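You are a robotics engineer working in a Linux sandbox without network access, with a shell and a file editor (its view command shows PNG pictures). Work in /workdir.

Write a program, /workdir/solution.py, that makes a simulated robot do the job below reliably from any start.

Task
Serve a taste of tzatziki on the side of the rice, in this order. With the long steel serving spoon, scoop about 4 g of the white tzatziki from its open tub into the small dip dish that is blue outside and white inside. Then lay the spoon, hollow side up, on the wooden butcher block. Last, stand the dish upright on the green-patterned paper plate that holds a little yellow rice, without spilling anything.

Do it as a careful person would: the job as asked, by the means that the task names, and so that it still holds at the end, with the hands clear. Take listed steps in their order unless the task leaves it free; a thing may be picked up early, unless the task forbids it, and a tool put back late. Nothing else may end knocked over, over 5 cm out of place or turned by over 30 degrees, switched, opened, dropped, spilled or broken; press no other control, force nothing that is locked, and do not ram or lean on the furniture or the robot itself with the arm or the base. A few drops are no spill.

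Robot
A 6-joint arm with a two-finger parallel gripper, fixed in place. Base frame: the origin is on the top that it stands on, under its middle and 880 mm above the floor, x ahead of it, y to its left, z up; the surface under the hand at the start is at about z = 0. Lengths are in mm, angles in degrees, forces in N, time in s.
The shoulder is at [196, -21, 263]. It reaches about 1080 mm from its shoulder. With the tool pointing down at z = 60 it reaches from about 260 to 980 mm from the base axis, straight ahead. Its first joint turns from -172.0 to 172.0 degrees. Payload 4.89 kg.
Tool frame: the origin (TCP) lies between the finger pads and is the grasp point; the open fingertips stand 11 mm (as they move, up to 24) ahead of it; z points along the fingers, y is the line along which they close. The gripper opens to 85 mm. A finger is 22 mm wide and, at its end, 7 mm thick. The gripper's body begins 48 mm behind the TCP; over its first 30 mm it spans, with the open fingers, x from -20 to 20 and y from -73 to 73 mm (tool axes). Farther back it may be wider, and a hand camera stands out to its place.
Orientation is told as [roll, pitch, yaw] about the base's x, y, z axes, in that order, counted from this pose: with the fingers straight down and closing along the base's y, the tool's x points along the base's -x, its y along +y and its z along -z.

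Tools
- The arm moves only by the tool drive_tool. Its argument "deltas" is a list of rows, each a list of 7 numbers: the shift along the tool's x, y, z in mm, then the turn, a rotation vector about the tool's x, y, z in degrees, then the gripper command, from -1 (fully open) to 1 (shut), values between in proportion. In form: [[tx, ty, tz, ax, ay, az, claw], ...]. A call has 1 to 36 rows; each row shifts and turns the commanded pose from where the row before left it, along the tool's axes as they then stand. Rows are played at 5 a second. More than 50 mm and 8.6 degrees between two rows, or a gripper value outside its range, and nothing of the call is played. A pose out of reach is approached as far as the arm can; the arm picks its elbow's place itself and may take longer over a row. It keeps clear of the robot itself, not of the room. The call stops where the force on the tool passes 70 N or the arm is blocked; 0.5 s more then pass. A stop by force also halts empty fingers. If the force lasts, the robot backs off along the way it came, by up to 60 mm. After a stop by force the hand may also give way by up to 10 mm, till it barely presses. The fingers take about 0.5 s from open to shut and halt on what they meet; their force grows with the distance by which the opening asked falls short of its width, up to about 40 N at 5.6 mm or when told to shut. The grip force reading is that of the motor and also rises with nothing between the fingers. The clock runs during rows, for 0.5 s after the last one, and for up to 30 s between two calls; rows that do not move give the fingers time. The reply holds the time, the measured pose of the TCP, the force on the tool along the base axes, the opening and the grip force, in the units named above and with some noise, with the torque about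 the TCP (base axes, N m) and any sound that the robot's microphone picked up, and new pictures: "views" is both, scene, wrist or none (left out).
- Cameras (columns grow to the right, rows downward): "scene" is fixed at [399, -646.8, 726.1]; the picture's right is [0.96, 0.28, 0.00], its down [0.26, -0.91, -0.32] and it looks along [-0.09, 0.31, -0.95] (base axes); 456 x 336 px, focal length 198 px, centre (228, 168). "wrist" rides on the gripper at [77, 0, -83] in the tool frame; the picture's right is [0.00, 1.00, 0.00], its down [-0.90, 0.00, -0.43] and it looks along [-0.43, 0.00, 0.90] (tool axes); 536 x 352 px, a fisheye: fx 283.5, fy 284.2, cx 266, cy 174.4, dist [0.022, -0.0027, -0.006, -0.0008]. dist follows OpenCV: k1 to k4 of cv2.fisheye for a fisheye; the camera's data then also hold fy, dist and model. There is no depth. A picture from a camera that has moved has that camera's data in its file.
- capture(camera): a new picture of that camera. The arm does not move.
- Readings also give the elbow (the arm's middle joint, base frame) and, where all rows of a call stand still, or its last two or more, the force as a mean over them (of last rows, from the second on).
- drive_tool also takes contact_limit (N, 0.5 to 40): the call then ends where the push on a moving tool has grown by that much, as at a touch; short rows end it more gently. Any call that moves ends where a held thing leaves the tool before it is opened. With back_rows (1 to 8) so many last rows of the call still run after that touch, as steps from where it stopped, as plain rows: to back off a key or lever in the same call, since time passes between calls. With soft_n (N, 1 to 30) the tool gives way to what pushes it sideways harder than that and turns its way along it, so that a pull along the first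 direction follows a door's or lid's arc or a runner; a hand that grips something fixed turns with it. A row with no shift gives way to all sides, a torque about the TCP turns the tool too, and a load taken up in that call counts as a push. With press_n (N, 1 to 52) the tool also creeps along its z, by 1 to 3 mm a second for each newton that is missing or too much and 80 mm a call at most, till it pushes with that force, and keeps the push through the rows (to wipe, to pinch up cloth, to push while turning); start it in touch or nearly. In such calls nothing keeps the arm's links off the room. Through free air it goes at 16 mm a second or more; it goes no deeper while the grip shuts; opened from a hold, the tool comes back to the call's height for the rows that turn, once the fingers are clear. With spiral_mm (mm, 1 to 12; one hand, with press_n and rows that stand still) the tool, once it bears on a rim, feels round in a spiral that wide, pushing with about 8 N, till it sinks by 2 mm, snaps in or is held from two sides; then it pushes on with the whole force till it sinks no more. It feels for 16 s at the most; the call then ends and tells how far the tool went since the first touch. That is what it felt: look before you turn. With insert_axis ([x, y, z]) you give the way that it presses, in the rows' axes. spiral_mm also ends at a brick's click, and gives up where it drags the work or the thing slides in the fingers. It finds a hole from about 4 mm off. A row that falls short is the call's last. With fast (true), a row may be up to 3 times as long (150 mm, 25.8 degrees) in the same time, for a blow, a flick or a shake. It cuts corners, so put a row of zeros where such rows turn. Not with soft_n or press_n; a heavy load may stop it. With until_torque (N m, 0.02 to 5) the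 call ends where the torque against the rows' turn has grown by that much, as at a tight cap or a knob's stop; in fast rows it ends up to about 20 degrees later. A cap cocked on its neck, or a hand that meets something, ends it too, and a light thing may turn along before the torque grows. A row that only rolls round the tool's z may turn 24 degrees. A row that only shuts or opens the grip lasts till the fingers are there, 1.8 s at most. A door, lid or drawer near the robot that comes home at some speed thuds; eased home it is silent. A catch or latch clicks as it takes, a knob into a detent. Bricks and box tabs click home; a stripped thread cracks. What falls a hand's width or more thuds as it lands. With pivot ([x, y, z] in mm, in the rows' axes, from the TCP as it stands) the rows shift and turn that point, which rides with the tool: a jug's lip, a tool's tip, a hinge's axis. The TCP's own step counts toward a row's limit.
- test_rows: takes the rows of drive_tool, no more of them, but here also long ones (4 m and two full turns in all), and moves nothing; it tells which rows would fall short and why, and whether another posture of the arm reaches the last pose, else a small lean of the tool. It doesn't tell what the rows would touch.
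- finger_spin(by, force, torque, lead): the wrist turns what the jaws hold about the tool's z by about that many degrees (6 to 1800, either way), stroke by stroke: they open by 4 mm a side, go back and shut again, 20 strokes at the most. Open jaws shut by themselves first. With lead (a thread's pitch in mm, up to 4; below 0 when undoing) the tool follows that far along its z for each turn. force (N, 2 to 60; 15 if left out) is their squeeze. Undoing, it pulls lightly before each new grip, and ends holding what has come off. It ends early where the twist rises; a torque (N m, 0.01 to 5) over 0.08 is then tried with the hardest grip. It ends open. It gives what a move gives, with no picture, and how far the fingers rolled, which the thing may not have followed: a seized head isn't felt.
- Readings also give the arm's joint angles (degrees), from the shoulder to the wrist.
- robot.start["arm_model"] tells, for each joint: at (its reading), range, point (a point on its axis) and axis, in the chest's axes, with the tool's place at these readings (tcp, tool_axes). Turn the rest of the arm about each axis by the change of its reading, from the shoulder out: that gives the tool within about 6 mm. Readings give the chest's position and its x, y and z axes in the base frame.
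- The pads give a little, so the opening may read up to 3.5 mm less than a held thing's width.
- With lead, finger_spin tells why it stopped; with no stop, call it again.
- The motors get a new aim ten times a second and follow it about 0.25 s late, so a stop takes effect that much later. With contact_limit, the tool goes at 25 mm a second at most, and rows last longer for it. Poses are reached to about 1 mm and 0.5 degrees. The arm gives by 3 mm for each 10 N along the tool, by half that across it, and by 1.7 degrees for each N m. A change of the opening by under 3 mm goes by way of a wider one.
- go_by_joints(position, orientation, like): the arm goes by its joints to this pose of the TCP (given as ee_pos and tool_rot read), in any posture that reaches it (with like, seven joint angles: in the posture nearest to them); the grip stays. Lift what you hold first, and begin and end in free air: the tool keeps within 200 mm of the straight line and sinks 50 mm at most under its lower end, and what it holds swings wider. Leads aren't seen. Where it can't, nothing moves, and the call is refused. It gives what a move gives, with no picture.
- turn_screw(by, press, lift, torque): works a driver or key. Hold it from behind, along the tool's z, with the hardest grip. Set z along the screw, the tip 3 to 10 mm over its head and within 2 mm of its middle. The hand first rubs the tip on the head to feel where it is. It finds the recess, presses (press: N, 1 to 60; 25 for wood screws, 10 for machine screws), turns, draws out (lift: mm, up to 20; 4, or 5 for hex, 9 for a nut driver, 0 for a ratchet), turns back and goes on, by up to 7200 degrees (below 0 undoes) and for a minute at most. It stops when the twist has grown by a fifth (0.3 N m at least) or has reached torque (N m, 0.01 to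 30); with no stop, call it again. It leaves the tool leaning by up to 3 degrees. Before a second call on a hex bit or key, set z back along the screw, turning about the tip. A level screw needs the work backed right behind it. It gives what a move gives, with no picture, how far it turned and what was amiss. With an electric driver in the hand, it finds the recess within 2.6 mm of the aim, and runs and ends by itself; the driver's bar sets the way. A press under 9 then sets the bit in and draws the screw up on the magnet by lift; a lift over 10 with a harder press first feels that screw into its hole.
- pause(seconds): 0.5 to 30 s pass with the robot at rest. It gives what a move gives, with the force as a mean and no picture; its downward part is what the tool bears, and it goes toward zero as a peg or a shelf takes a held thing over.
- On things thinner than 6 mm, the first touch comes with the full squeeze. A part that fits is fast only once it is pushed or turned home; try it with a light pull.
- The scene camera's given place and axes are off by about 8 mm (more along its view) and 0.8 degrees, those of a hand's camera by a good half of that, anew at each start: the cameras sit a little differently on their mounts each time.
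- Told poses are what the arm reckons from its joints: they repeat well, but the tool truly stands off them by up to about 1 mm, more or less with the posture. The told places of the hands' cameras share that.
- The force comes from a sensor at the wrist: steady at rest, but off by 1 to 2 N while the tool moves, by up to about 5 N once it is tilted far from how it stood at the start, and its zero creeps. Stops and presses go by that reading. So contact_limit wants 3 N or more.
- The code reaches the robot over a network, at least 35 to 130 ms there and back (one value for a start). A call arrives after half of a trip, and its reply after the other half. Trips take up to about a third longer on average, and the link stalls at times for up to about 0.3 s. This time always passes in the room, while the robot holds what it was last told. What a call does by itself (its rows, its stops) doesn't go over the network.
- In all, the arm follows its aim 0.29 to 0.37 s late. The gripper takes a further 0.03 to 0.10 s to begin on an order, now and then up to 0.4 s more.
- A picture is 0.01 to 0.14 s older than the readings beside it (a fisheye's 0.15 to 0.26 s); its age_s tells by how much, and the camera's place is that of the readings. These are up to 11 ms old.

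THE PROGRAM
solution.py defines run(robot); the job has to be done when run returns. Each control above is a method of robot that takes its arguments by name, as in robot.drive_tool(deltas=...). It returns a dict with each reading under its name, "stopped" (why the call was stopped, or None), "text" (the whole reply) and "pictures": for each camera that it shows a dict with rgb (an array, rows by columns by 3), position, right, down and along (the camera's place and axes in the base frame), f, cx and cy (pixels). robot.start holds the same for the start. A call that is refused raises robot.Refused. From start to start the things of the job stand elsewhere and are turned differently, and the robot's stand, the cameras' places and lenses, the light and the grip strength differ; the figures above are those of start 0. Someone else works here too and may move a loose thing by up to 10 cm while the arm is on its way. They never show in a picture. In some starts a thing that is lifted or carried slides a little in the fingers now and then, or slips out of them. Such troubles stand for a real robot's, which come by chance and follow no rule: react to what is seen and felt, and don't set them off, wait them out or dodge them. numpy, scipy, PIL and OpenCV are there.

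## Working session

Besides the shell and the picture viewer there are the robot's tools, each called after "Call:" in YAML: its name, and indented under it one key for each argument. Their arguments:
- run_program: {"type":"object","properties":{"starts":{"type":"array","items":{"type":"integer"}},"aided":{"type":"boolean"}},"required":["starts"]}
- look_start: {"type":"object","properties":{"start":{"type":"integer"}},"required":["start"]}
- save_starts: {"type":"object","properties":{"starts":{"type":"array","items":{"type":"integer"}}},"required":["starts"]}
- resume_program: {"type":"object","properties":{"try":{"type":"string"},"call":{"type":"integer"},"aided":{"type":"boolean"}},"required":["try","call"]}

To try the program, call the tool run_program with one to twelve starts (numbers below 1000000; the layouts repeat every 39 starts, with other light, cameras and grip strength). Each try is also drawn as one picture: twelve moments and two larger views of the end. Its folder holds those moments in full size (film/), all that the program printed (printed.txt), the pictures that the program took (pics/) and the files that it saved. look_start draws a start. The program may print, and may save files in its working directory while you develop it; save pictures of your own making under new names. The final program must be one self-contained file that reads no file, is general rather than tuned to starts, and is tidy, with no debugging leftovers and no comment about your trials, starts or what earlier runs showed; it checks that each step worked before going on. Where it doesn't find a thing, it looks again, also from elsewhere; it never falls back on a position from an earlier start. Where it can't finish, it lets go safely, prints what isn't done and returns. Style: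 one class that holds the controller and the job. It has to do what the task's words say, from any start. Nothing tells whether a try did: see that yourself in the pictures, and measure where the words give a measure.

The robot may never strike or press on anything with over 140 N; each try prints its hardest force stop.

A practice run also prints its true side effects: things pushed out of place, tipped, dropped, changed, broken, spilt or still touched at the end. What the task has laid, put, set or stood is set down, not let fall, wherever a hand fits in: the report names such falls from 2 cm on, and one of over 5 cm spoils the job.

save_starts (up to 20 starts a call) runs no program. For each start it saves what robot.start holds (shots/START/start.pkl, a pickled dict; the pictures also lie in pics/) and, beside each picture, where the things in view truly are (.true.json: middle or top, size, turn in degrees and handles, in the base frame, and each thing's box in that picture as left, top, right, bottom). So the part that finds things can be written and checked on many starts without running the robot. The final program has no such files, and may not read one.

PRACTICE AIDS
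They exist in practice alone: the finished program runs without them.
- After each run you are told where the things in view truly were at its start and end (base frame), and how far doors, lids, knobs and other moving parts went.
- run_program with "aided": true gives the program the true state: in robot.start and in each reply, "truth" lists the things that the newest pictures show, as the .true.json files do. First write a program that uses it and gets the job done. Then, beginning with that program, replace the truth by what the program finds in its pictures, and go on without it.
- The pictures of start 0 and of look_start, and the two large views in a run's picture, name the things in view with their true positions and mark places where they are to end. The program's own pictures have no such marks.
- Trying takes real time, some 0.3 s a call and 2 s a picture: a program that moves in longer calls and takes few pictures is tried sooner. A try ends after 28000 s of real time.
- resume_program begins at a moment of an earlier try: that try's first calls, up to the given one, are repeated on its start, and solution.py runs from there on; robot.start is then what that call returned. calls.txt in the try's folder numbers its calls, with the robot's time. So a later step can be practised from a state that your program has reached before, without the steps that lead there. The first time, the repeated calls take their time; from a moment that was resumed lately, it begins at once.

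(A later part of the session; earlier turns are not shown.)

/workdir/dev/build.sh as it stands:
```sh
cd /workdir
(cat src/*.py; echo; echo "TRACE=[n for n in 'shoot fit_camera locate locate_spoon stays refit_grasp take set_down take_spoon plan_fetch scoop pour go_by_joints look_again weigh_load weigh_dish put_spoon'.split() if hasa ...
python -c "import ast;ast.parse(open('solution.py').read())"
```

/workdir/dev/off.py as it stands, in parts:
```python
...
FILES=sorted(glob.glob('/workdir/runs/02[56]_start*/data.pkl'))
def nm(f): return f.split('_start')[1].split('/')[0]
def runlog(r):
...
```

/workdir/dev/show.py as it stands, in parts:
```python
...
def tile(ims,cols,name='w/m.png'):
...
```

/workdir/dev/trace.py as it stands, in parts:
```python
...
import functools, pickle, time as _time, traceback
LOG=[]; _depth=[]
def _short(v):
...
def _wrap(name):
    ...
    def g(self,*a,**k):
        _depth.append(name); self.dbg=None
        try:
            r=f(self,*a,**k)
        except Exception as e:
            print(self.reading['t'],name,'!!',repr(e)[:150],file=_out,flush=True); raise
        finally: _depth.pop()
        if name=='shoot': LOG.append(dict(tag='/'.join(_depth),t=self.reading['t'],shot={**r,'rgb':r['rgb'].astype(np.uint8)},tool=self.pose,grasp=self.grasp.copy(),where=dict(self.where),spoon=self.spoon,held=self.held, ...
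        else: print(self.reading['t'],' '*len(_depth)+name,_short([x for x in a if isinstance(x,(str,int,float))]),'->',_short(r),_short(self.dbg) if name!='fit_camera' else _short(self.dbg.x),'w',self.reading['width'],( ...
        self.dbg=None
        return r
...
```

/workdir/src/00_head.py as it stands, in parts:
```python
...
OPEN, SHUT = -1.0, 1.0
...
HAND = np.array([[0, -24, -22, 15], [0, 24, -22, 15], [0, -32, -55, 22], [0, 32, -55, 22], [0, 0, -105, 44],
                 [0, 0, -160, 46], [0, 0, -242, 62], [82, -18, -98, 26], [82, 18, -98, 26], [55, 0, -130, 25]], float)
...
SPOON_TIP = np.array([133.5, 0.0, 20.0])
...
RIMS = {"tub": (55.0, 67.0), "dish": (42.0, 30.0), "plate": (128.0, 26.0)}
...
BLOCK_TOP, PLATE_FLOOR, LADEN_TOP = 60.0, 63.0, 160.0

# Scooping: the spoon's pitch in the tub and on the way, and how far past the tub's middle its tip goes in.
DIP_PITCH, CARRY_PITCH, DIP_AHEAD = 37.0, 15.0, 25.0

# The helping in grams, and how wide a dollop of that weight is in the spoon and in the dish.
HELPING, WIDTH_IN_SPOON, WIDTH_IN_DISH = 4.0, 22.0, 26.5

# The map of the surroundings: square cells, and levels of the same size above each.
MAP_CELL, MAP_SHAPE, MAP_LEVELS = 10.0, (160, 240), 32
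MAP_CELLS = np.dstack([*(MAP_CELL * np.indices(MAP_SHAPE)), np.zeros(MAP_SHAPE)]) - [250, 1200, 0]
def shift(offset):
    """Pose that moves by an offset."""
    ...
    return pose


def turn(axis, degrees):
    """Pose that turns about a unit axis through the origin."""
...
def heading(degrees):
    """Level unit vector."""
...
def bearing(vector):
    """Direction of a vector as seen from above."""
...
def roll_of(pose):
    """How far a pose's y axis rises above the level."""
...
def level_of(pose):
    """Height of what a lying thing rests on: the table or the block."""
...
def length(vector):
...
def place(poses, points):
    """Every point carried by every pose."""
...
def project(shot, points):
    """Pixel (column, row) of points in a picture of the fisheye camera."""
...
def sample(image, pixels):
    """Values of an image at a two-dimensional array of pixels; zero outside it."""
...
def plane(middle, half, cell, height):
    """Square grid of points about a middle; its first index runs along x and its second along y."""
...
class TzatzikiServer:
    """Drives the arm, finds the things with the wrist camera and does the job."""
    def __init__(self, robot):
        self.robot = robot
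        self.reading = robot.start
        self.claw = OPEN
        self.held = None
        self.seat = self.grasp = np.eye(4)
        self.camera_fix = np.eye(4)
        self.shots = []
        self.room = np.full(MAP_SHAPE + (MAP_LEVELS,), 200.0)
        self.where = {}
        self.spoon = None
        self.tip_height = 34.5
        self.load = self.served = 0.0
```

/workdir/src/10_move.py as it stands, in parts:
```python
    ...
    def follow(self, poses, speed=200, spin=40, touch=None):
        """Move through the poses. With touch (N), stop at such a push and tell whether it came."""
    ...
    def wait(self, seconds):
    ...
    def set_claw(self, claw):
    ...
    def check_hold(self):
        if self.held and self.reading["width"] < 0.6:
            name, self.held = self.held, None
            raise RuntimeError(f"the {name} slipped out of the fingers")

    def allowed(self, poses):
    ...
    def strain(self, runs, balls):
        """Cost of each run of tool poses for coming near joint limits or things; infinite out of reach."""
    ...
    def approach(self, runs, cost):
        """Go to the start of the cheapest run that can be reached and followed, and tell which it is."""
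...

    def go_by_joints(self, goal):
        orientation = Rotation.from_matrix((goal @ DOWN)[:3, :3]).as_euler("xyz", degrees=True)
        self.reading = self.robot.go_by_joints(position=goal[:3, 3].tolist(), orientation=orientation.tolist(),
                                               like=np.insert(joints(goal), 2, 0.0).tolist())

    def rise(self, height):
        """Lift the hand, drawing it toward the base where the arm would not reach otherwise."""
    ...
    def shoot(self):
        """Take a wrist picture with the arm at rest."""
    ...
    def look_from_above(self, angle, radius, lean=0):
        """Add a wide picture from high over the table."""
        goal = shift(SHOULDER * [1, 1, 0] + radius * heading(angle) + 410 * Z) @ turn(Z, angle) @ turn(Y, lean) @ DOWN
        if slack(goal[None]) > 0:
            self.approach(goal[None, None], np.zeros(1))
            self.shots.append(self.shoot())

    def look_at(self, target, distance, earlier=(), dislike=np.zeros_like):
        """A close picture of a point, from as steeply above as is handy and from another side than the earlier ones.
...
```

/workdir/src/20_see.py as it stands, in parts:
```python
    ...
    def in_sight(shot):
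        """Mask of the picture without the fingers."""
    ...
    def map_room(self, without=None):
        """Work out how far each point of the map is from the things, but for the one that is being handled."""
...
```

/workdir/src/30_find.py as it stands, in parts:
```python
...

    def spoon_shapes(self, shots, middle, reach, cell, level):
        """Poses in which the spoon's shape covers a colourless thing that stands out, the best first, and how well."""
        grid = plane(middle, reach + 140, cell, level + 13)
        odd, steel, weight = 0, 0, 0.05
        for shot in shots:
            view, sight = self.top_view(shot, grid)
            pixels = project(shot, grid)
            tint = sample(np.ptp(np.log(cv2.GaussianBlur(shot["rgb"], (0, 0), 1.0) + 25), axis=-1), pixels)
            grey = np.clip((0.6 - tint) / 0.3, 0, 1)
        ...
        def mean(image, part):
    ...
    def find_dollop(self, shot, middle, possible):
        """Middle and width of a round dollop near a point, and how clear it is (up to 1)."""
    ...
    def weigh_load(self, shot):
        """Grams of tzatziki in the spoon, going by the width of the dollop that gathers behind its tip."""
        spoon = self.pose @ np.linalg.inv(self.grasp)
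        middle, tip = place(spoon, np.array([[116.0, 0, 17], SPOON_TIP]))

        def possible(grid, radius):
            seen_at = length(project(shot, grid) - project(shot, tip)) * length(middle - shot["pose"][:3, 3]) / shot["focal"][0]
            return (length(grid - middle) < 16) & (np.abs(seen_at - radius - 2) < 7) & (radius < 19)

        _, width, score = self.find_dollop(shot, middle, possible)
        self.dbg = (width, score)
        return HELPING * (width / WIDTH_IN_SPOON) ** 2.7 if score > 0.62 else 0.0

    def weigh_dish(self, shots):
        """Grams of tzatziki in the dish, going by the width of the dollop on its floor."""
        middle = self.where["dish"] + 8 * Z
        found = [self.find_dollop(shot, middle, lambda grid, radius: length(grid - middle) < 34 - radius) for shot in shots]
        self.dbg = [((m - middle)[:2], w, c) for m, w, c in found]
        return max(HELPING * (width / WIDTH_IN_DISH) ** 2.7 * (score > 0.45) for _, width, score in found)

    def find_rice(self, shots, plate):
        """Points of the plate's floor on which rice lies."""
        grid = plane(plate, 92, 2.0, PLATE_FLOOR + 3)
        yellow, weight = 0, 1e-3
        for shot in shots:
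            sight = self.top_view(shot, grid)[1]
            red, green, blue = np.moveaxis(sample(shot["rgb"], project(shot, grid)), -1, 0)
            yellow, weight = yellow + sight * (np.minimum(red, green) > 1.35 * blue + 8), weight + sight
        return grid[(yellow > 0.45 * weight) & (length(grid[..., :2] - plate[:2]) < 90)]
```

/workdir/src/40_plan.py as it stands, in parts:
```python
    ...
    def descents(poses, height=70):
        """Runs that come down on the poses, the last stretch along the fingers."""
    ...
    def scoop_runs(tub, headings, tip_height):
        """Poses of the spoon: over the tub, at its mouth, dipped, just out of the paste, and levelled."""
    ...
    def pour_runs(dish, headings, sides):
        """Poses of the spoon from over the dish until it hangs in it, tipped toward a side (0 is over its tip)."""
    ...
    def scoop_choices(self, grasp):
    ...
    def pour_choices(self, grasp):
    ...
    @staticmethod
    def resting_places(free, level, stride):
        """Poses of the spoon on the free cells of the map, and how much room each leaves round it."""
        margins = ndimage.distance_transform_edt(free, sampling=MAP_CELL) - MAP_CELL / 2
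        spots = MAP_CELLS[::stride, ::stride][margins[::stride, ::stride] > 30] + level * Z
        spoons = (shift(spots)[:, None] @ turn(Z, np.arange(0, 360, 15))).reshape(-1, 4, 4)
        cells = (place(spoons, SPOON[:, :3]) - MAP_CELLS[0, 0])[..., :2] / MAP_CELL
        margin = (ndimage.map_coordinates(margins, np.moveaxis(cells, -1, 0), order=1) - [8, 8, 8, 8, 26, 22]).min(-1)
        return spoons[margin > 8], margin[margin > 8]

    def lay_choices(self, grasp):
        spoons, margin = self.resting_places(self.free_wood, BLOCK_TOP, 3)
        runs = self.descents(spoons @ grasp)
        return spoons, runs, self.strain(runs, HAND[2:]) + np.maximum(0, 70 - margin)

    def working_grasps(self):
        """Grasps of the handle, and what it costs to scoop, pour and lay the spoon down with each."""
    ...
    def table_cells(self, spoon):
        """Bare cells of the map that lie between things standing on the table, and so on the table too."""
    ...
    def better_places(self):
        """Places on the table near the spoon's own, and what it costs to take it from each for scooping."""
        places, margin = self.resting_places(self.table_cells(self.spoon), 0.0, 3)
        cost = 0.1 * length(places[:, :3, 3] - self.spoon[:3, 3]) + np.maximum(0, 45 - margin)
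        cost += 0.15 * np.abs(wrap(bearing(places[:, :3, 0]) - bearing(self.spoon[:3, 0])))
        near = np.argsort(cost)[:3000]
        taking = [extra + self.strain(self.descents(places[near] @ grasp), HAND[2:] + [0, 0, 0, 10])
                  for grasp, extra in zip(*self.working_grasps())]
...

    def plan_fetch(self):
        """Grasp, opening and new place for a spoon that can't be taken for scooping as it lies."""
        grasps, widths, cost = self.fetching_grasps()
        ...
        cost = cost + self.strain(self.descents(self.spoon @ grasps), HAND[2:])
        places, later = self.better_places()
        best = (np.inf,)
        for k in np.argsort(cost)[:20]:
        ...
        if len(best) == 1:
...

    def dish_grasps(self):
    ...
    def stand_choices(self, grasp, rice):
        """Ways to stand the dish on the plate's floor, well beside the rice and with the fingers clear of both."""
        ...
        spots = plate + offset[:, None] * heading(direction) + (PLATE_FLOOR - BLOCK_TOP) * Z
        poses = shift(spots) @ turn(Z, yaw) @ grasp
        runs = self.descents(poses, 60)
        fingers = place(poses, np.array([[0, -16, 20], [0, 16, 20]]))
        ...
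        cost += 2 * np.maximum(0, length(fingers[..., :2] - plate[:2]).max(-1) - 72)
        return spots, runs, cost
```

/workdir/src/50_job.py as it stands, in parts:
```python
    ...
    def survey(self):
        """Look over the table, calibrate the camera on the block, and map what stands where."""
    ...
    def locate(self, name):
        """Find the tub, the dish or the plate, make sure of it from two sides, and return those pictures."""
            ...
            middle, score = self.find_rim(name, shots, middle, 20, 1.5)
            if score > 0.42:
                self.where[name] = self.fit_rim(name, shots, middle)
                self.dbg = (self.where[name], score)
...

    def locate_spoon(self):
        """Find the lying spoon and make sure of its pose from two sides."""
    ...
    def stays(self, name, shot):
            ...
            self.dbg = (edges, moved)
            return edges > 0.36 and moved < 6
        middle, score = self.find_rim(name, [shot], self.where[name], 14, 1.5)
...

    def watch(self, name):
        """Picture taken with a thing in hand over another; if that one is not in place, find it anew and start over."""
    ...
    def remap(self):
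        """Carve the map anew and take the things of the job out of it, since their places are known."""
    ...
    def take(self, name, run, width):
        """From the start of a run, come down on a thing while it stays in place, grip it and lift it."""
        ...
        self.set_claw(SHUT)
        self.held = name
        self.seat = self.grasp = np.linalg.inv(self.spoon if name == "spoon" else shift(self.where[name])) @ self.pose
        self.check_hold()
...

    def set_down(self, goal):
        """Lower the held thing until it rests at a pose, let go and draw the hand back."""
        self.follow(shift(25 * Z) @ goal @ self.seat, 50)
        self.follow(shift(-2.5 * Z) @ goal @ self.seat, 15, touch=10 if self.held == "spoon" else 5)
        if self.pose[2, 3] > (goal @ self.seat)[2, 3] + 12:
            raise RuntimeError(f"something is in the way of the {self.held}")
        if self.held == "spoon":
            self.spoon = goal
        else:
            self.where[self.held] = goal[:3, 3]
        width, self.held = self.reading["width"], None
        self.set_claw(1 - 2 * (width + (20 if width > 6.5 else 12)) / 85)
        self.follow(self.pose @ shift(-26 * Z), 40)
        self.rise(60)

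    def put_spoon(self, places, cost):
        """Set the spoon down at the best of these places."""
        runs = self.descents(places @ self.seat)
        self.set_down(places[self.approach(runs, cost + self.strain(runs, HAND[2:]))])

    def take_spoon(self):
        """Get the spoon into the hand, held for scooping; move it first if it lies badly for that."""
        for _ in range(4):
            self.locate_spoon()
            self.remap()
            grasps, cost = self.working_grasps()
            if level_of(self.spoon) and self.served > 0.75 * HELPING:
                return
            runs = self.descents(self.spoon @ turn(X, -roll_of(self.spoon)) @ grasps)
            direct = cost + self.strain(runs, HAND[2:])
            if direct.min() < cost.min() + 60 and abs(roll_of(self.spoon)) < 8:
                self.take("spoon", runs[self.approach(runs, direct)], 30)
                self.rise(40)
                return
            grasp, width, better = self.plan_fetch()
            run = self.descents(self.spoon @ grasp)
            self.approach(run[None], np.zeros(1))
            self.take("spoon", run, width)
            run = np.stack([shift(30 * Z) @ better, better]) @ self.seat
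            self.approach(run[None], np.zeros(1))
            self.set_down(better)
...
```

```bash
cd /workdir; cp -r src /tmp/src_032; python - <<'E'
import re
def sub(f,a,b):
    t=open(f).read(); assert t.count(a)==1,(f,a,t.count(a)); open(f,'w').write(t.replace(a,b))
H,M,F,P,J=['src/'+n for n in '00_head.py 10_move.py 30_find.py 40_plan.py 50_job.py'.split()]
sub(H,'''# Scooping: the spoon's pitch in the tub and on the way, and how far past the tub's middle its tip goes in.
DIP_PITCH, CARRY_PITCH, DIP_AHEAD = 37.0, 15.0, 25.0

# The helping in grams, and how wide a dollop of that weight is in the spoon and in the dish.
HELPING, WIDTH_IN_SPOON, WIDTH_IN_DISH = 4.0, 22.0, 26.5
''','''# Scooping: the spoon's pitch in the tub and on the way; how far past the tub's middle and how low its tip first goes.
DIP_PITCH, CARRY_PITCH, DIP_AHEAD, DIP_HEIGHT = 37.0, 15.0, 25.0, 31.0

# The helping in grams, the least that will do, and how wide the helping is as a dollop in the spoon.
HELPING, ENOUGH, HELPING_WIDTH = 4.0, 2.8, 22.0
''')
sub(H,'''        self.tip_height = 34.5
        self.load = self.served = 0.0
''','''        self.tip_height = DIP_HEIGHT
        self.load = self.served = 0.0
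        self.pours = 0
''')
sub(M,'''        if self.held and self.reading["width"] < 0.6:
            name, self.held = self.held, None
            raise RuntimeError(f"the {name} slipped out of the fingers")
''','''        """If the fingers have lost their thing, expect it on whatever is under them and break off."""
        if self.held and self.reading["width"] < 0.6:
            name, pose = self.held, self.pose @ np.linalg.inv(self.grasp)
            on_block = (length(MAP_CELLS[self.block][:, :2] - pose[:2, 3]) < MAP_CELL).any()
            self.note_resting(shift([*pose[:2, 3], on_block * BLOCK_TOP]) @ turn(Z, bearing(pose[:3, 0])))
            raise RuntimeError(f"the {name} slipped out of the fingers")

    def note_resting(self, pose):
        """Remember that the thing has left the hand for this pose."""
        if self.held == "spoon":
            self.spoon, self.load = pose, 0.0
        else:
            self.where[self.held] = pose[:3, 3]
        self.held = None
''')
sub(F,'''    def spoon_shapes(self''','''    def shows_blue_rim(self, shot, middle):
        """Whether a picture shows the blue rim of the upright dish near a point."""
        radius, top = RIMS["dish"]
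        colour = np.log(cv2.GaussianBlur(shot["rgb"], (0, 0), 0.7) + 12)
        blue = (colour[..., 2] - colour[..., 0]) * self.in_sight(shot)
        middles, spokes = plane(middle, 15, 1.0, middle[2] + top).reshape(-1, 1, 3), heading(np.arange(0, 360, 5.0))
        rim, inside = (sample(blue, project(shot, middles + size * spokes)) for size in (radius, radius - 4))
        self.dbg = (rim - inside).mean(1).max()
        return (rim - inside).mean(1).max() > 0.06

    def spoon_shapes(self''')
sub(F,'''HELPING * (width / WIDTH_IN_SPOON) ** 2.7 if score > 0.62 else 0.0''','''HELPING * (width / HELPING_WIDTH) ** 2.7 if score > max(0.58, 0.46 + 0.0055 * width) else 0.0''')
t=open(F).read(); a=t.index('    def weigh_dish'); b=t.index('    def find_rice')
open(F,'w').write(t[:a]+'''    def shows_dollop(self, shot):
        """Whether a picture shows a dollop in the dish."""
        middle = self.where["dish"] + 8 * Z
        found = self.find_dollop(shot, middle, lambda grid, radius: (length(grid - middle) < 34 - radius) & (radius < 18))
        self.dbg = found[1:]
        return found[2] > 0.47

'''+t[b:])
sub(P,'''    def plan_fetch(self):
        """Grasp, opening and new place for a spoon that can't be taken for scooping as it lies."""''','''    def plan_fetch(self, places, later):
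        """Grasp, opening and new place for moving the spoon to one of these places, each with its cost."""''')
sub(P,'''        places, later = self.better_places()
''','')
sub(P,'''    def lay_choices(self, grasp):
        spoons, margin = self.resting_places(self.free_wood, BLOCK_TOP, 3)
        runs = self.descents(spoons @ grasp)
        return spoons, runs, self.strain(runs, HAND[2:]) + np.maximum(0, 70 - margin)
''','''    def block_places(self):
        """Places for the spoon on the bare part of the block, and their cost for lying near an edge or a thing."""
        places, margin = self.resting_places(self.free_wood, BLOCK_TOP)
        return places, np.maximum(0, 70 - margin)

    def lay_choices(self, grasp):
        places, cost = self.block_places()
        runs = self.descents(places @ grasp)
        return places, runs, cost + self.strain(runs, HAND[2:])
''')
sub(P,'def resting_places(free, level, stride):','def resting_places(free, level):')
sub(P,'MAP_CELLS[::stride, ::stride][margins[::stride, ::stride] > 30]','MAP_CELLS[::3, ::3][margins[::3, ::3] > 30]')
sub(P,'self.table_cells(self.spoon), 0.0, 3)','self.table_cells(self.spoon), 0.0)')
sub(J,'''            if score > 0.42:
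''','''            if score > 0.47 and (name != "dish" or any(self.shows_blue_rim(shot, middle) for shot in shots)):
''')
sub(J,'return edges > 0.36 and moved < 6','return edges > 0.24 and moved < 6')
t=open(J).read(); a=t.index('    def set_down'); 
open(J,'w').write(t[:a]+'''    def set_down(self, goal):
        """Lower the held thing until it rests at a pose, and let go."""
        self.follow(shift(25 * Z) @ goal @ self.seat, 50)
        self.follow(shift(-2.5 * Z) @ goal @ self.seat, 15, touch=10 if self.held == "spoon" else 5)
        if self.pose[2, 3] > (goal @ self.seat)[2, 3] + 12:
            raise RuntimeError(f"something is in the way of the {self.held}")
        self.note_resting(goal)
        self.release()

    def release(self):
        """Open the fingers a little and draw the hand back."""
        width = self.reading["width"]
        self.set_claw(1 - 2 * min(width + (20 if width > 6.5 else 12), 85) / 85)
        self.follow(self.pose @ shift(-26 * Z), 40)
        self.rise(60)

    def put_back(self):
        """Set the held thing down where it was taken."""
        goal = self.spoon if self.held == "spoon" else shift(self.where["dish"])
        self.map_room(self.held)
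        self.go_to(self.descents(goal @ self.seat))
        self.set_down(goal)

    def move_spoon(self, places, cost):
        """Take the lying spoon in any way that serves, and set it down at the best of these places."""
        grasp, width, goal = self.plan_fetch(places, cost)
        run = self.descents(self.spoon @ grasp)
        self.go_to(run)
        self.take("spoon", run, width)
        self.go_to(np.stack([shift(30 * Z) @ goal, goal]) @ self.seat)
        self.set_down(goal)

    def take_spoon(self):
        """Get the spoon into the hand, held for scooping; move it first if it lies badly for that."""
        for _ in range(4):
            self.locate_spoon()
            self.remap()
            grasps, cost = self.working_grasps()
            runs = self.descents(self.spoon @ turn(X, -roll_of(self.spoon)) @ grasps)
            direct = cost + self.strain(runs, HAND[2:])
            if direct.min() < cost.min() + 60 and abs(roll_of(self.spoon)) < 8:
                self.take("spoon", runs[self.approach(runs, direct)], 30)
                self.fit_for_work = True
                self.rise(40)
                return
            self.move_spoon(*self.better_places())
        raise RuntimeError("the spoon could not be taken")

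    def spoon_sits_well(self):
        """Whether the spoon is held for scooping and still sits much as it was taken."""
        slip = self.seat @ np.linalg.inv(self.grasp)
        strayed = length(place(slip, SPOON_TIP[None])[0] - SPOON_TIP)
        return self.fit_for_work and self.reading["width"] > 7 and abs(roll_of(slip)) < 14 and strayed < 32

    # ---------------------------------------------------------------- the three steps

    def scoop(self, wanted):
        """Dip the spoon, deeper or less deep each time, until it holds about that many grams or has slid too far."""
        self.map_room("tub")
        headings, runs, cost = self.scoop_choices(self.grasp)
        best = self.approach(runs, cost)
        self.follow(runs[best, -1], 60)
        self.watch("tub")
        for attempt in range(9):
            run = self.scoop_runs(self.where["tub"], headings[best], self.tip_height) @ self.grasp
            self.follow(run[1], 60)
            self.follow(run[2], 40)
            self.follow(run[3:], 50)
            self.wait(2)
            load = self.weigh_load(self.watch("tub"))
            excess = load - wanted
            if load and abs(excess) < min(0.75 + 0.1 * attempt, 1.15):
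                self.load = load
                return
            self.tip_height = np.clip(self.tip_height + np.clip(excess * (0.6 if excess > 0 else 2.2), -4, 3), 15, 45)
            if not self.spoon_sits_well():
                return
        self.tip_height = DIP_HEIGHT - 4
        raise RuntimeError("the spoon did not take up the right amount")

    def pour(self):
        """Carry the spoon to the dish and tip it until it is empty."""
        self.map_room()
        (headings, sides), runs, cost = self.pour_choices(self.grasp)
        best = self.approach(runs, cost)
        run = self.pour_runs(self.where["dish"], headings[best], sides[best])
        self.watch("dish")
        self.follow(run[1] @ self.grasp, 50, 25)
        if not self.weigh_load(self.watch("dish")):
            self.load = 0.0
            raise RuntimeError("the tzatziki is no longer in the spoon")
        self.served, self.load, self.pours = self.served + self.load, 0.0, self.pours + 1
        for _ in range(2):
            self.follow(run[2:] @ self.grasp, 45, 25)
            self.wait(3)
            self.follow(run[3::-1] @ self.grasp, 70, 35)
            if self.weigh_load(self.watch("dish")) < 1:
                break
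        self.dbg = (headings[best], sides[best])

    def dose(self):
        """Spoon the helping into the dish, taking the spoon anew whenever it has slid too far in the fingers."""
        for _ in range(20):
            if self.served >= ENOUGH:
                return
            if not self.held:
                self.take_spoon()
            elif self.load:
                self.pour()
            elif self.spoon_sits_well():
                self.scoop(HELPING - self.served)
            else:
                self.put_back()
        raise RuntimeError("the spoon keeps sliding in the fingers")

    def lay_spoon(self):
        """Lay the spoon on the bare part of the block and see that it lies there."""
        if self.held:
            self.map_room()
            places, runs, cost = self.lay_choices(self.seat)
            self.set_down(places[self.approach(runs, cost)])
        else:
            self.locate_spoon()
            self.remap()
            self.move_spoon(*self.block_places())
        self.set_claw(OPEN)
        self.locate_spoon()
        if not level_of(self.spoon):
            raise RuntimeError("the spoon is not on the block")

    def take_dish(self, rice):
        """Pinch the dish's rim, on a side from which it can also be stood on the plate."""
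        if not any(self.shows_dollop(shot) for shot in self.locate("dish")) and self.pours < 2:
            self.served = 0.0
            raise RuntimeError("the dish is empty")
        grasps = self.dish_grasps()
        self.map_room("dish")
        later = np.tile([self.stand_choices(grasp, rice)[-1].min() for grasp in grasps[:2]], len(grasps) // 2)
        runs = self.descents(shift(self.where["dish"]) @ grasps)
        clear_sight = np.vstack([HAND, [[50, 0, -40, 30]]])
        self.take("dish", runs[self.approach(runs, self.strain(runs, clear_sight) + later)], 20)

    def stand_dish(self):
        """Stand the dish on the plate beside the rice and see that it stands there."""
        if self.held or length(self.where["dish"] - self.where["plate"]) > 60:
            rice = self.find_rice(self.locate("plate"), self.where["plate"])
            if not self.held:
                self.take_dish(rice)
            places, runs, cost = self.stand_choices(self.grasp, rice)
            best = self.approach(runs, cost)
            self.watch("plate")
            self.set_down(places[best])
        middle = self.where["dish"]
        if not (self.shows_blue_rim(self.shoot(), middle) or self.shows_blue_rim(self.look_at(middle, 260), middle)):
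            self.locate("dish")
            raise RuntimeError("the dish is not where it was stood")

    def find_things(self):
        self.survey()
        for name in RIMS:
            self.shots += self.locate(name)

    def recover(self):
        """After a mishap, get the hand up into free air."""
        self.rise(60)
        if not self.held:
            self.set_claw(OPEN)

    def let_go(self):
        """Put back what is in the hand, or else lower it onto what is under it."""
        if self.held and not self.attempt(self.put_back) and self.held:
            self.follow(shift(-self.pose[2, 3] * Z) @ self.pose, 25, touch=5)
            self.held = None
            self.release()

    def attempt(self, step):
        """Run a step and tell whether it went through."""
        try:
            step()
        except (RuntimeError, ValueError, self.robot.Refused) as trouble:
            print(f"Trouble: {trouble}.")
            return False
        return True

    def serve(self):
        steps = [("finding the things", self.find_things), ("spooning the tzatziki into the dish", self.dose),
                 ("laying the spoon on the block", self.lay_spoon), ("standing the dish on the plate", self.stand_dish)]
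        done = failures = 0
        while done < len(steps) and failures < 8:
            if self.attempt(steps[done][1]):
                done += 1
            else:
                failures += 1
                self.attempt(self.recover)
                done = done if self.served >= ENOUGH else min(done, 1)
        if done < len(steps):
            self.attempt(self.let_go)
            print("Not done: " + "; ".join(what for what, _ in steps[done:]) + ".")


def run(robot):
    TzatzikiServer(robot).serve()
''')
sub(J,'''        self.held = name
''','''        self.held, self.fit_for_work = name, False
''')
sub(H,'''        self.held = None
''','''        self.held, self.fit_for_work = None, False
''')
sub(M,'''    def go_by_joints(self''','''    def go_to(self, run):
        """Go to the start of a run."""
        self.approach(run[None], np.zeros(1))

    def go_by_joints(self''')
sub(M,'self.approach(goal[None, None], np.zeros(1))','self.go_to(goal[None])')
sub(P,'''        poses = shift(spots) @ turn(Z, yaw) @ grasp
''','''        places = shift(spots) @ turn(Z, yaw)
        poses = places @ grasp
''')
sub(P,'return spots, runs, cost','return places, runs, cost')
E
sed -i 's/weigh_dish put_spoon/shows_dollop shows_blue_rim put_back move_spoon/' dev/build.sh
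sed -i "s/else: print(self.reading\['t'\],/else: print(self.reading['t'],'[%d]'%(_time.time()-_T0),/; s/^LOG=\[\]; _depth=\[\]/LOG=[]; _depth=[]; _T0=_time.time()/" dev/trace.py
sh dev/build.sh
cat > /tmp/c.py <<'E'
exec(open('dev/off.py').read())
for f in FILES:
    s,d=load(f); row=[]
    for n,k in (('tub','tzatziki tub'),('dish','dip dish')):
        c=np.array(d['truth'][k]['centre'],float); c[2]=0
        s.where[n]=c
        for sh in d[n]: s.shows_blue_rim(sh,c); row.append(s.dbg)
    for sh in d['dish']: s.shows_dollop(sh); row.append(s.dbg[1])
    print(nm(f),np.array(row))
for r,t0 in (('032_start2',320),('032_start39',337),('032_start42',392)):
    s,L,d=runlog(r); E=[e for e in L if e['t']>t0][:2]; row=[]
    for e in E: s.shows_blue_rim(e['shot'],E[0]['where']['dish']); row.append(s.dbg)
    for e in [e for e in L if e['t']<t0-15][-5:]: s.where=e['where']; s.shows_dollop(e['shot']); row+=list(s.dbg)
    print(r,np.array(row))
E
python /tmp/c.py
```

```text
1 [0.01 0.03 0.26 0.29 0.34 0.44]
37 [0.02 0.02 0.23 0.21 0.38 0.32]
39 [0.01 0.03 0.27 0.27 0.28 0.39]
40 [0.01 0.02 0.24 0.26 0.34 0.44]
42 [0.02 0.05 0.22 0.25 0.32 0.33]
43 [0.02 0.03 0.2  0.24 0.31 0.41]
48 [0.01 0.01 0.26 0.27 0.32 0.42]
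49 [0.01 0.02 0.25 0.29 0.31 0.36]
52 [0.01 0.03 0.26 0.29 0.31 0.35]
53 [0.02 0.01 0.22 0.24 0.35 0.4 ]
58 [0.01 0.02 0.26 0.27 0.31 0.39]
59 [0.01 0.02 0.24 0.28 0.31 0.46]
65 [0.01 0.01 0.28 0.29 0.31 0.47]
73 [0.01 0.02 0.26 0.27 0.31 0.42]
032_start2 [ 0.17  0.14 28.    0.78 26.    0.8  27.    0.62 26.5   0.63 20.5   0.64]
032_start39 [ 0.2   0.15 28.    0.76 25.    0.72 24.    0.71 20.5   0.58 16.5   0.56]
032_start42 [ 0.19  0.17 31.    0.77 28.    0.6  28.5   0.69 26.    0.66 19.5   0.61]
```

```bash
cd /workdir; sed -i 's/mean(1).max() > 0.06/mean(1).max() > 0.08/; s/found\[2\] > 0.47/found[2] > 0.52/' src/30_find.py; sh dev/build.sh; python -m pyflakes solution.py 2>/dev/null | head
```

```text
(no output)
```

Call:
run_program:
  starts: [42,82,97,76,119,112,78,79]

```text
start 42: the program ran to its end; ended at 287 s after 161 calls; force stops 0; side effects: none; picture: runs/033_start42/film.png
truly, at the start (base frame, mm): serving spoon middle [1013.0, -268.0, 11.0], turned -13.0 degrees; tzatziki tub middle [1081.0, 174.0, 34.0], turned -109.0 degrees; dip dish middle [908.0, 321.0, 15.0], turned 91.0 degrees; butcher block middle [549.0, 172.0, 30.0], turned 0.0 degrees; paper plate middle [580.0, 295.0, 73.0], turned 0.0 degrees; pita wedge middle [500.0, 160.0, 91.0]; kefta kebab middle [384.0, 69.0, 105.0], turned -19.0 degrees; kefta kebab middle [400.0, 99.0, 105.0], turned -20.0 degrees; kefta kebab middle [407.0, 135.0, 106.0], turned -20.0 degrees; serving platter middle [387.0, 116.0, 73.0], turned 0.0 degrees; pita wedge middle [448.0, 202.0, 91.0]; kefta kebab middle [345.0, 100.0, 93.0], turned -110.0 degrees; kefta kebab middle [316.0, 127.0, 93.0], turned -110.0 degrees; pita wedge middle [415.0, 237.0, 89.0]
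truly, at the end (base frame, mm): serving spoon middle [672.0, 51.0, 71.0], turned 45.0 degrees; tzatziki tub middle [1081.0, 174.0, 34.0], turned -109.0 degrees; dip dish middle [540.0, 302.0, 78.0], turned -91.0 degrees; butcher block middle [549.0, 172.0, 30.0], turned 0.0 degrees; paper plate middle [580.0, 295.0, 72.0], turned 0.0 degrees; pita wedge middle [415.0, 237.0, 89.0]; pita wedge middle [448.0, 202.0, 91.0]; pita wedge middle [499.0, 160.0, 91.0]; paper bowl middle [784.0, 381.0, 81.0], turned -1.0 degrees; kefta kebab middle [407.0, 135.0, 106.0], turned -20.0 degrees; kefta kebab middle [400.0, 98.0, 105.0], turned -20.0 degrees; serving platter middle [387.0, 116.0, 73.0], turned 0.0 degrees; kefta kebab middle [344.0, 100.0, 93.0], turned -110.0 degrees; kefta kebab middle [316.0, 127.0, 93.0], turned -110.0 degrees; kefta kebab middle [384.0, 69.0, 105.0], turned -19.0 degrees

start 82: the program ran to its end; ended at 451 s after 297 calls; force stops 0; side effects: none; picture: runs/033_start82/film.png
truly, at the start (base frame, mm): serving spoon middle [934.0, 538.0, 11.0], turned -51.0 degrees; tzatziki tub middle [606.0, 749.0, 34.0], turned -52.0 degrees; dip dish middle [481.0, 834.0, 15.0], turned 45.0 degrees; butcher block middle [266.0, 510.0, 30.0], turned 45.0 degrees; paper plate middle [202.0, 619.0, 73.0], turned 45.0 degrees; pita wedge middle [241.0, 466.0, 91.0]; pita wedge middle [174.0, 460.0, 91.0]; kefta kebab middle [193.0, 384.0, 106.0], turned 25.0 degrees; kefta kebab middle [213.0, 353.0, 105.0], turned 25.0 degrees; kefta kebab middle [223.0, 321.0, 105.0], turned 26.0 degrees; pita wedge middle [126.0, 461.0, 89.0]; serving platter middle [192.0, 356.0, 73.0], turned 45.0 degrees; kefta kebab middle [173.0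, 315.0, 93.0], turned -65.0 degrees; kefta kebab middle [134.0, 313.0, 93.0], turned -65.0 degrees; paper bowl middle [288.0, 824.0, 81.0], turned 45.0 degrees
truly, at the end (base frame, mm): serving spoon middle [411.0, 550.0, 71.0], turned -90.0 degrees; tzatziki tub middle [607.0, 749.0, 34.0], turned -52.0 degrees; dip dish middle [481.0, 834.0, 15.0], turned 45.0 degrees; butcher block middle [266.0, 510.0, 30.0], turned 45.0 degrees; paper plate middle [202.0, 619.0, 73.0], turned 45.0 degrees; pepper shaker middle [513.0, 923.0, 44.0], turned 75.0 degrees; paper bowl middle [288.0, 824.0, 81.0], turned 45.0 degrees; salt shaker middle [460.0, 990.0, 44.0], turned 45.0 degrees; tzatziki tub lid middle [732.0, 661.0, 5.0], turned 45.0 degrees; plastic fork middle [813.0, 827.0, 6.0], turned 129.0 degrees; pita wedge middle [241.0, 466.0, 91.0]
Trouble: the dish is not where it was seen.
Trouble: the dish is not where it was seen.
Trouble: the dish is not where it was seen.
Trouble: the dish is not where it was seen.
Trouble: the dish is not where it was seen.
Trouble: the dish is not where it was seen.
Trouble: the dish is not where it was seen.
Trouble: the dish is not where it was seen.
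Not done: standing the dish on the plate.

start 97: the program ran to its end; ended at 285 s after 156 calls; force stops 0; side effects: none; picture: runs/033_start97/film.png
truly, at the start (base frame, mm): serving spoon middle [493.0, -954.0, 11.0], turned -169.0 degrees; tzatziki tub middle [750.0, -580.0, 34.0], turned -45.0 degrees; dip dish middle [859.0, -439.0, 15.0], turned -49.0 degrees; butcher block middle [510.0, -266.0, 30.0], turned -45.0 degrees; paper plate middle [619.0, -201.0, 73.0], turned -45.0 degrees; kefta kebab middle [321.0, -223.0, 105.0], turned -64.0 degrees; kefta kebab middle [353.0, -213.0, 105.0], turned -65.0 degrees; pita wedge middle [466.0, -240.0, 91.0]; kefta kebab middle [384.0, -192.0, 106.0], turned -65.0 degrees; serving platter middle [356.0, -191.0, 73.0], turned -45.0 degrees; kefta kebab middle [315.0, -173.0, 93.0], turned -155.0 degrees; pita wedge middle [460.0, -174.0, 91.0]; kefta kebab middle [313.0, -134.0, 93.0], turned -155.0 degrees; pita wedge middle [461.0, -126.0, 89.0]
truly, at the end (base frame, mm): serving spoon middle [536.0, -420.0, 71.0], turned -180.0 degrees; tzatziki tub middle [750.0, -580.0, 34.0], turned -45.0 degrees; dip dish middle [594.0, -171.0, 78.0], turned 147.0 degrees; butcher block middle [510.0, -266.0, 30.0], turned -45.0 degrees; paper plate middle [619.0, -201.0, 72.0], turned -45.0 degrees; pita wedge middle [461.0, -126.0, 89.0]; pita wedge middle [460.0, -173.0, 91.0]; pita wedge middle [466.0, -240.0, 91.0]; paper bowl middle [824.0, -288.0, 81.0], turned -45.0 degrees; kefta kebab middle [384.0, -192.0, 106.0], turned -65.0 degrees; kefta kebab middle [353.0, -213.0, 105.0], turned -65.0 degrees; serving platter middle [356.0, -191.0, 73.0], turned -45.0 degrees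; kefta kebab middle [314.0, -173.0, 93.0], turned -155.0 degrees; kefta kebab middle [313.0, -134.0, 93.0], turned -155.0 degrees; kefta kebab middle [321.0, -223.0, 105.0], turned -64.0 degrees

start 76: the program ran to its end; ended at 364 s after 199 calls; force stops 0; side effects: none; picture: runs/033_start76/film.png
truly, at the start (base frame, mm): serving spoon middle [913.0, -656.0, 11.0], turned -155.0 degrees; tzatziki tub middle [1088.0, -110.0, 34.0], turned 177.0 degrees; dip dish middle [1105.0, 47.0, 15.0], turned -96.0 degrees; butcher block middle [549.0, -128.0, 30.0], turned 0.0 degrees; paper plate middle [580.0, -5.0, 73.0], turned 0.0 degrees; paper bowl middle [786.0, 79.0, 81.0], turned 0.0 degrees; pita wedge middle [415.0, -63.0, 89.0]; pita wedge middle [448.0, -98.0, 91.0]; pita wedge middle [500.0, -140.0, 91.0]
truly, at the end (base frame, mm): serving spoon middle [680.0, -243.0, 71.0], turned 46.0 degrees; tzatziki tub middle [1088.0, -110.0, 34.0], turned 178.0 degrees; dip dish middle [542.0, 2.0, 78.0], turned 157.0 degrees; butcher block middle [549.0, -128.0, 30.0], turned 0.0 degrees; paper plate middle [580.0, -4.0, 72.0], turned 0.0 degrees; pita wedge middle [415.0, -63.0, 89.0]; pita wedge middle [448.0, -98.0, 91.0]; pita wedge middle [500.0, -140.0, 91.0]; paper bowl middle [786.0, 79.0, 81.0], turned 0.0 degrees; kefta kebab middle [407.0, -165.0, 106.0], turned -20.0 degrees; kefta kebab middle [400.0, -201.0, 105.0], turned -20.0 degrees; serving platter middle [387.0, -183.0, 73.0], turned 0.0 degrees; kefta kebab middle [345.0, -200.0, 93.0], turned -110.0 degrees; kefta kebab middle [316.0, -173.0, 93.0], turned -110.0 degrees; kefta kebab middle [385.0, -231.0, 105.0], turned -19.0 degrees

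start 119: the program ran to its end; ended at 283 s after 157 calls; force stops 0; side effects: none; picture: runs/033_start119/film.png
truly, at the start (base frame, mm): serving spoon middle [582.0, 220.0, 11.0], turned 82.0 degrees; tzatziki tub middle [393.0, -134.0, 34.0], turned 83.0 degrees; dip dish middle [224.0, -381.0, 15.0], turned 30.0 degrees; butcher block middle [801.0, -222.0, 30.0], turned 180.0 degrees; paper plate middle [770.0, -345.0, 73.0], turned 180.0 degrees; salt shaker middle [325.0, -425.0, 44.0], turned 180.0 degrees; pepper shaker middle [335.0, -340.0, 44.0], turned -150.0 degrees; lid middle [-100.0, -430.0, 282.0], turned -170.0 degrees; paper bowl middle [564.0, -429.0, 81.0], turned -180.0 degrees; olive oil bottle middle [-100.0, -430.0, 144.0], turned -170.0 degrees
truly, at the end (base frame, mm): serving spoon middle [678.0, -122.0, 71.0], turned 45.0 degrees; tzatziki tub middle [393.0, -134.0, 34.0], turned 83.0 degrees; dip dish middle [809.0, -352.0, 78.0], turned 16.0 degrees; butcher block middle [801.0, -222.0, 30.0], turned 180.0 degrees; paper plate middle [770.0, -346.0, 72.0], turned -180.0 degrees; pita wedge middle [902.0, -252.0, 91.0]; pita wedge middle [935.0, -286.0, 89.0]; pita wedge middle [850.0, -209.0, 91.0]; paper bowl middle [564.0, -429.0, 81.0], turned -180.0 degrees; kefta kebab middle [943.0, -185.0, 106.0], turned 160.0 degrees; kefta kebab middle [950.0, -148.0, 105.0], turned 160.0 degrees; serving platter middle [963.0, -166.0, 73.0], turned 180.0 degrees; kefta kebab middle [1005.0, -150.0, 93.0], turned 70.0 degrees; kefta kebab middle [1034.0, -177.0, 93.0], turned 70.0 degrees; kefta kebab middle [965.0, -119.0, 105.0], turned 161.0 degrees
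Trouble: the spoon slipped out of the fingers.

start 112: the program ran to its end; ended at 367 s after 216 calls; force stops 0; side effects: none; picture: runs/033_start112/film.png
truly, at the start (base frame, mm): serving spoon middle [977.0, 532.0, 11.0], turned -179.0 degrees; tzatziki tub middle [611.0, 775.0, 34.0], turned 118.0 degrees; dip dish middle [481.0, 834.0, 15.0], turned 45.0 degrees; butcher block middle [266.0, 510.0, 30.0], turned 45.0 degrees; paper plate middle [201.0, 619.0, 73.0], turned 45.0 degrees; kefta kebab middle [223.0, 321.0, 105.0], turned 26.0 degrees
truly, at the end (base frame, mm): serving spoon middle [440.0, 478.0, 71.0], turned 75.0 degrees; tzatziki tub middle [616.0, 778.0, 34.0], turned 117.0 degrees; dip dish middle [162.0, 603.0, 78.0], turned 72.0 degrees; butcher block middle [266.0, 510.0, 30.0], turned 45.0 degrees; paper plate middle [201.0, 620.0, 72.0], turned 45.0 degrees; pita wedge middle [240.0, 466.0, 91.0]; pita wedge middle [174.0, 460.0, 91.0]; pita wedge middle [126.0, 461.0, 89.0]; kefta kebab middle [194.0, 384.0, 106.0], turned 25.0 degrees; kefta kebab middle [215.0, 353.0, 104.0], turned 25.0 degrees; serving platter middle [192.0, 356.0, 73.0], turned 45.0 degrees; paper bowl middle [269.0, 806.0, 81.0], turned 47.0 degrees; kefta kebab middle [173.0, 314.0, 93.0], turned -65.0 degrees; kefta kebab middle [134.0, 313.0, 93.0], turned -65.0 degrees
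Trouble: the spoon slipped out of the fingers.
Trouble: the dish is not where it was seen.
Trouble: the dish is not where it was seen.

start 78: the program ran to its end; ended at 269 s after 152 calls; force stops 0; side effects: none; picture: runs/033_start78/film.png
truly, at the start (base frame, mm): serving spoon middle [447.0, -831.0, 11.0], turned 167.0 degrees; tzatziki tub middle [750.0, -580.0, 34.0], turned -45.0 degrees; dip dish middle [842.0, -657.0, 15.0], turned 126.0 degrees; butcher block middle [510.0, -266.0, 30.0], turned -45.0 degrees; paper plate middle [619.0, -201.0, 73.0], turned -45.0 degrees; pita wedge middle [461.0, -126.0, 89.0]; pita wedge middle [460.0, -174.0, 91.0]; pita wedge middle [466.0, -240.0, 91.0]; kefta kebab middle [384.0, -192.0, 106.0], turned -65.0 degrees; kefta kebab middle [353.0, -213.0, 105.0], turned -65.0 degrees; serving platter middle [356.0, -191.0, 73.0], turned -45.0 degrees; kefta kebab middle [315.0, -173.0, 93.0], turned -155.0 degrees; kefta kebab middle [313.0, -134.0, 93.0], turned -155.0 degrees; kefta kebab middle [321.0, -223.0, 105.0], turned -64.0 degrees; paper bowl middle [824.0, -288.0, 81.0], turned -45.0 degrees
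truly, at the end (base frame, mm): serving spoon middle [497.0, -420.0, 71.0], turned 0.0 degrees; tzatziki tub middle [750.0, -580.0, 34.0], turned -45.0 degrees; dip dish middle [603.0, -165.0, 78.0], turned -129.0 degrees; butcher block middle [510.0, -266.0, 30.0], turned -45.0 degrees; paper plate middle [619.0, -201.0, 72.0], turned -45.0 degrees; pita wedge middle [460.0, -174.0, 91.0]; pita wedge middle [466.0, -240.0, 91.0]; pita wedge middle [461.0, -126.0, 89.0]; kefta kebab middle [384.0, -192.0, 106.0], turned -65.0 degrees; kefta kebab middle [353.0, -213.0, 105.0], turned -65.0 degrees; serving platter middle [356.0, -191.0, 73.0], turned -45.0 degrees; kefta kebab middle [315.0, -173.0, 93.0], turned -155.0 degrees; kefta kebab middle [321.0, -223.0, 105.0], turned -64.0 degrees; kefta kebab middle [313.0, -134.0, 93.0], turned -155.0 degrees; paper bowl middle [824.0, -288.0, 81.0], turned -45.0 degrees

start 79: the program ran to its end; ended at 307 s after 182 calls; force stops 0; side effects: none; picture: runs/033_start79/film.png
truly, at the start (base frame, mm): serving spoon middle [345.0, 277.0, 11.0], turned 120.0 degrees; tzatziki tub middle [157.0, -259.0, 34.0], turned -71.0 degrees; dip dish middle [311.0, -236.0, 15.0], turned -40.0 degrees; butcher block middle [751.0, -222.0, 30.0], turned 180.0 degrees; paper plate middle [720.0, -345.0, 73.0], turned 180.0 degrees; tzatziki tub lid middle [315.0, 0.0, 5.0], turned 180.0 degrees
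truly, at the end (base frame, mm): serving spoon middle [644.0, -125.0, 71.0], turned 44.0 degrees; tzatziki tub middle [157.0, -259.0, 34.0], turned -71.0 degrees; dip dish middle [757.0, -352.0, 78.0], turned -83.0 degrees; butcher block middle [751.0, -222.0, 30.0], turned 180.0 degrees; paper plate middle [720.0, -346.0, 72.0], turned -180.0 degrees; pita wedge middle [885.0, -287.0, 89.0]; pita wedge middle [852.0, -252.0, 91.0]; pita wedge middle [800.0, -210.0, 91.0]; paper bowl middle [514.0, -429.0, 81.0], turned -180.0 degrees; kefta kebab middle [893.0, -185.0, 106.0], turned 160.0 degrees; kefta kebab middle [900.0, -148.0, 105.0], turned 160.0 degrees; serving platter middle [913.0, -166.0, 73.0], turned -180.0 degrees; kefta kebab middle [955.0, -150.0, 93.0], turned 70.0 degrees; kefta kebab middle [984.0, -177.0, 93.0], turned 70.0 degrees; kefta kebab middle [915.0, -119.0, 105.0], turned 161.0 degrees
Trouble: the spoon slipped out of the fingers.
Trouble: the arm was stopped: stopped in row 1: the held thing left the tool; the commanded pose is now the measured one.
Trouble: the spoon slipped out of the fingers.
Trouble: the arm was stopped: stopped in row 1: the held thing left the tool; the commanded pose is now the measured one.
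Trouble: the spoon slipped out of the fingers.
Trouble: the arm was stopped: stopped in row 2: the held thing left the tool; the commanded pose is now the measured one.
```

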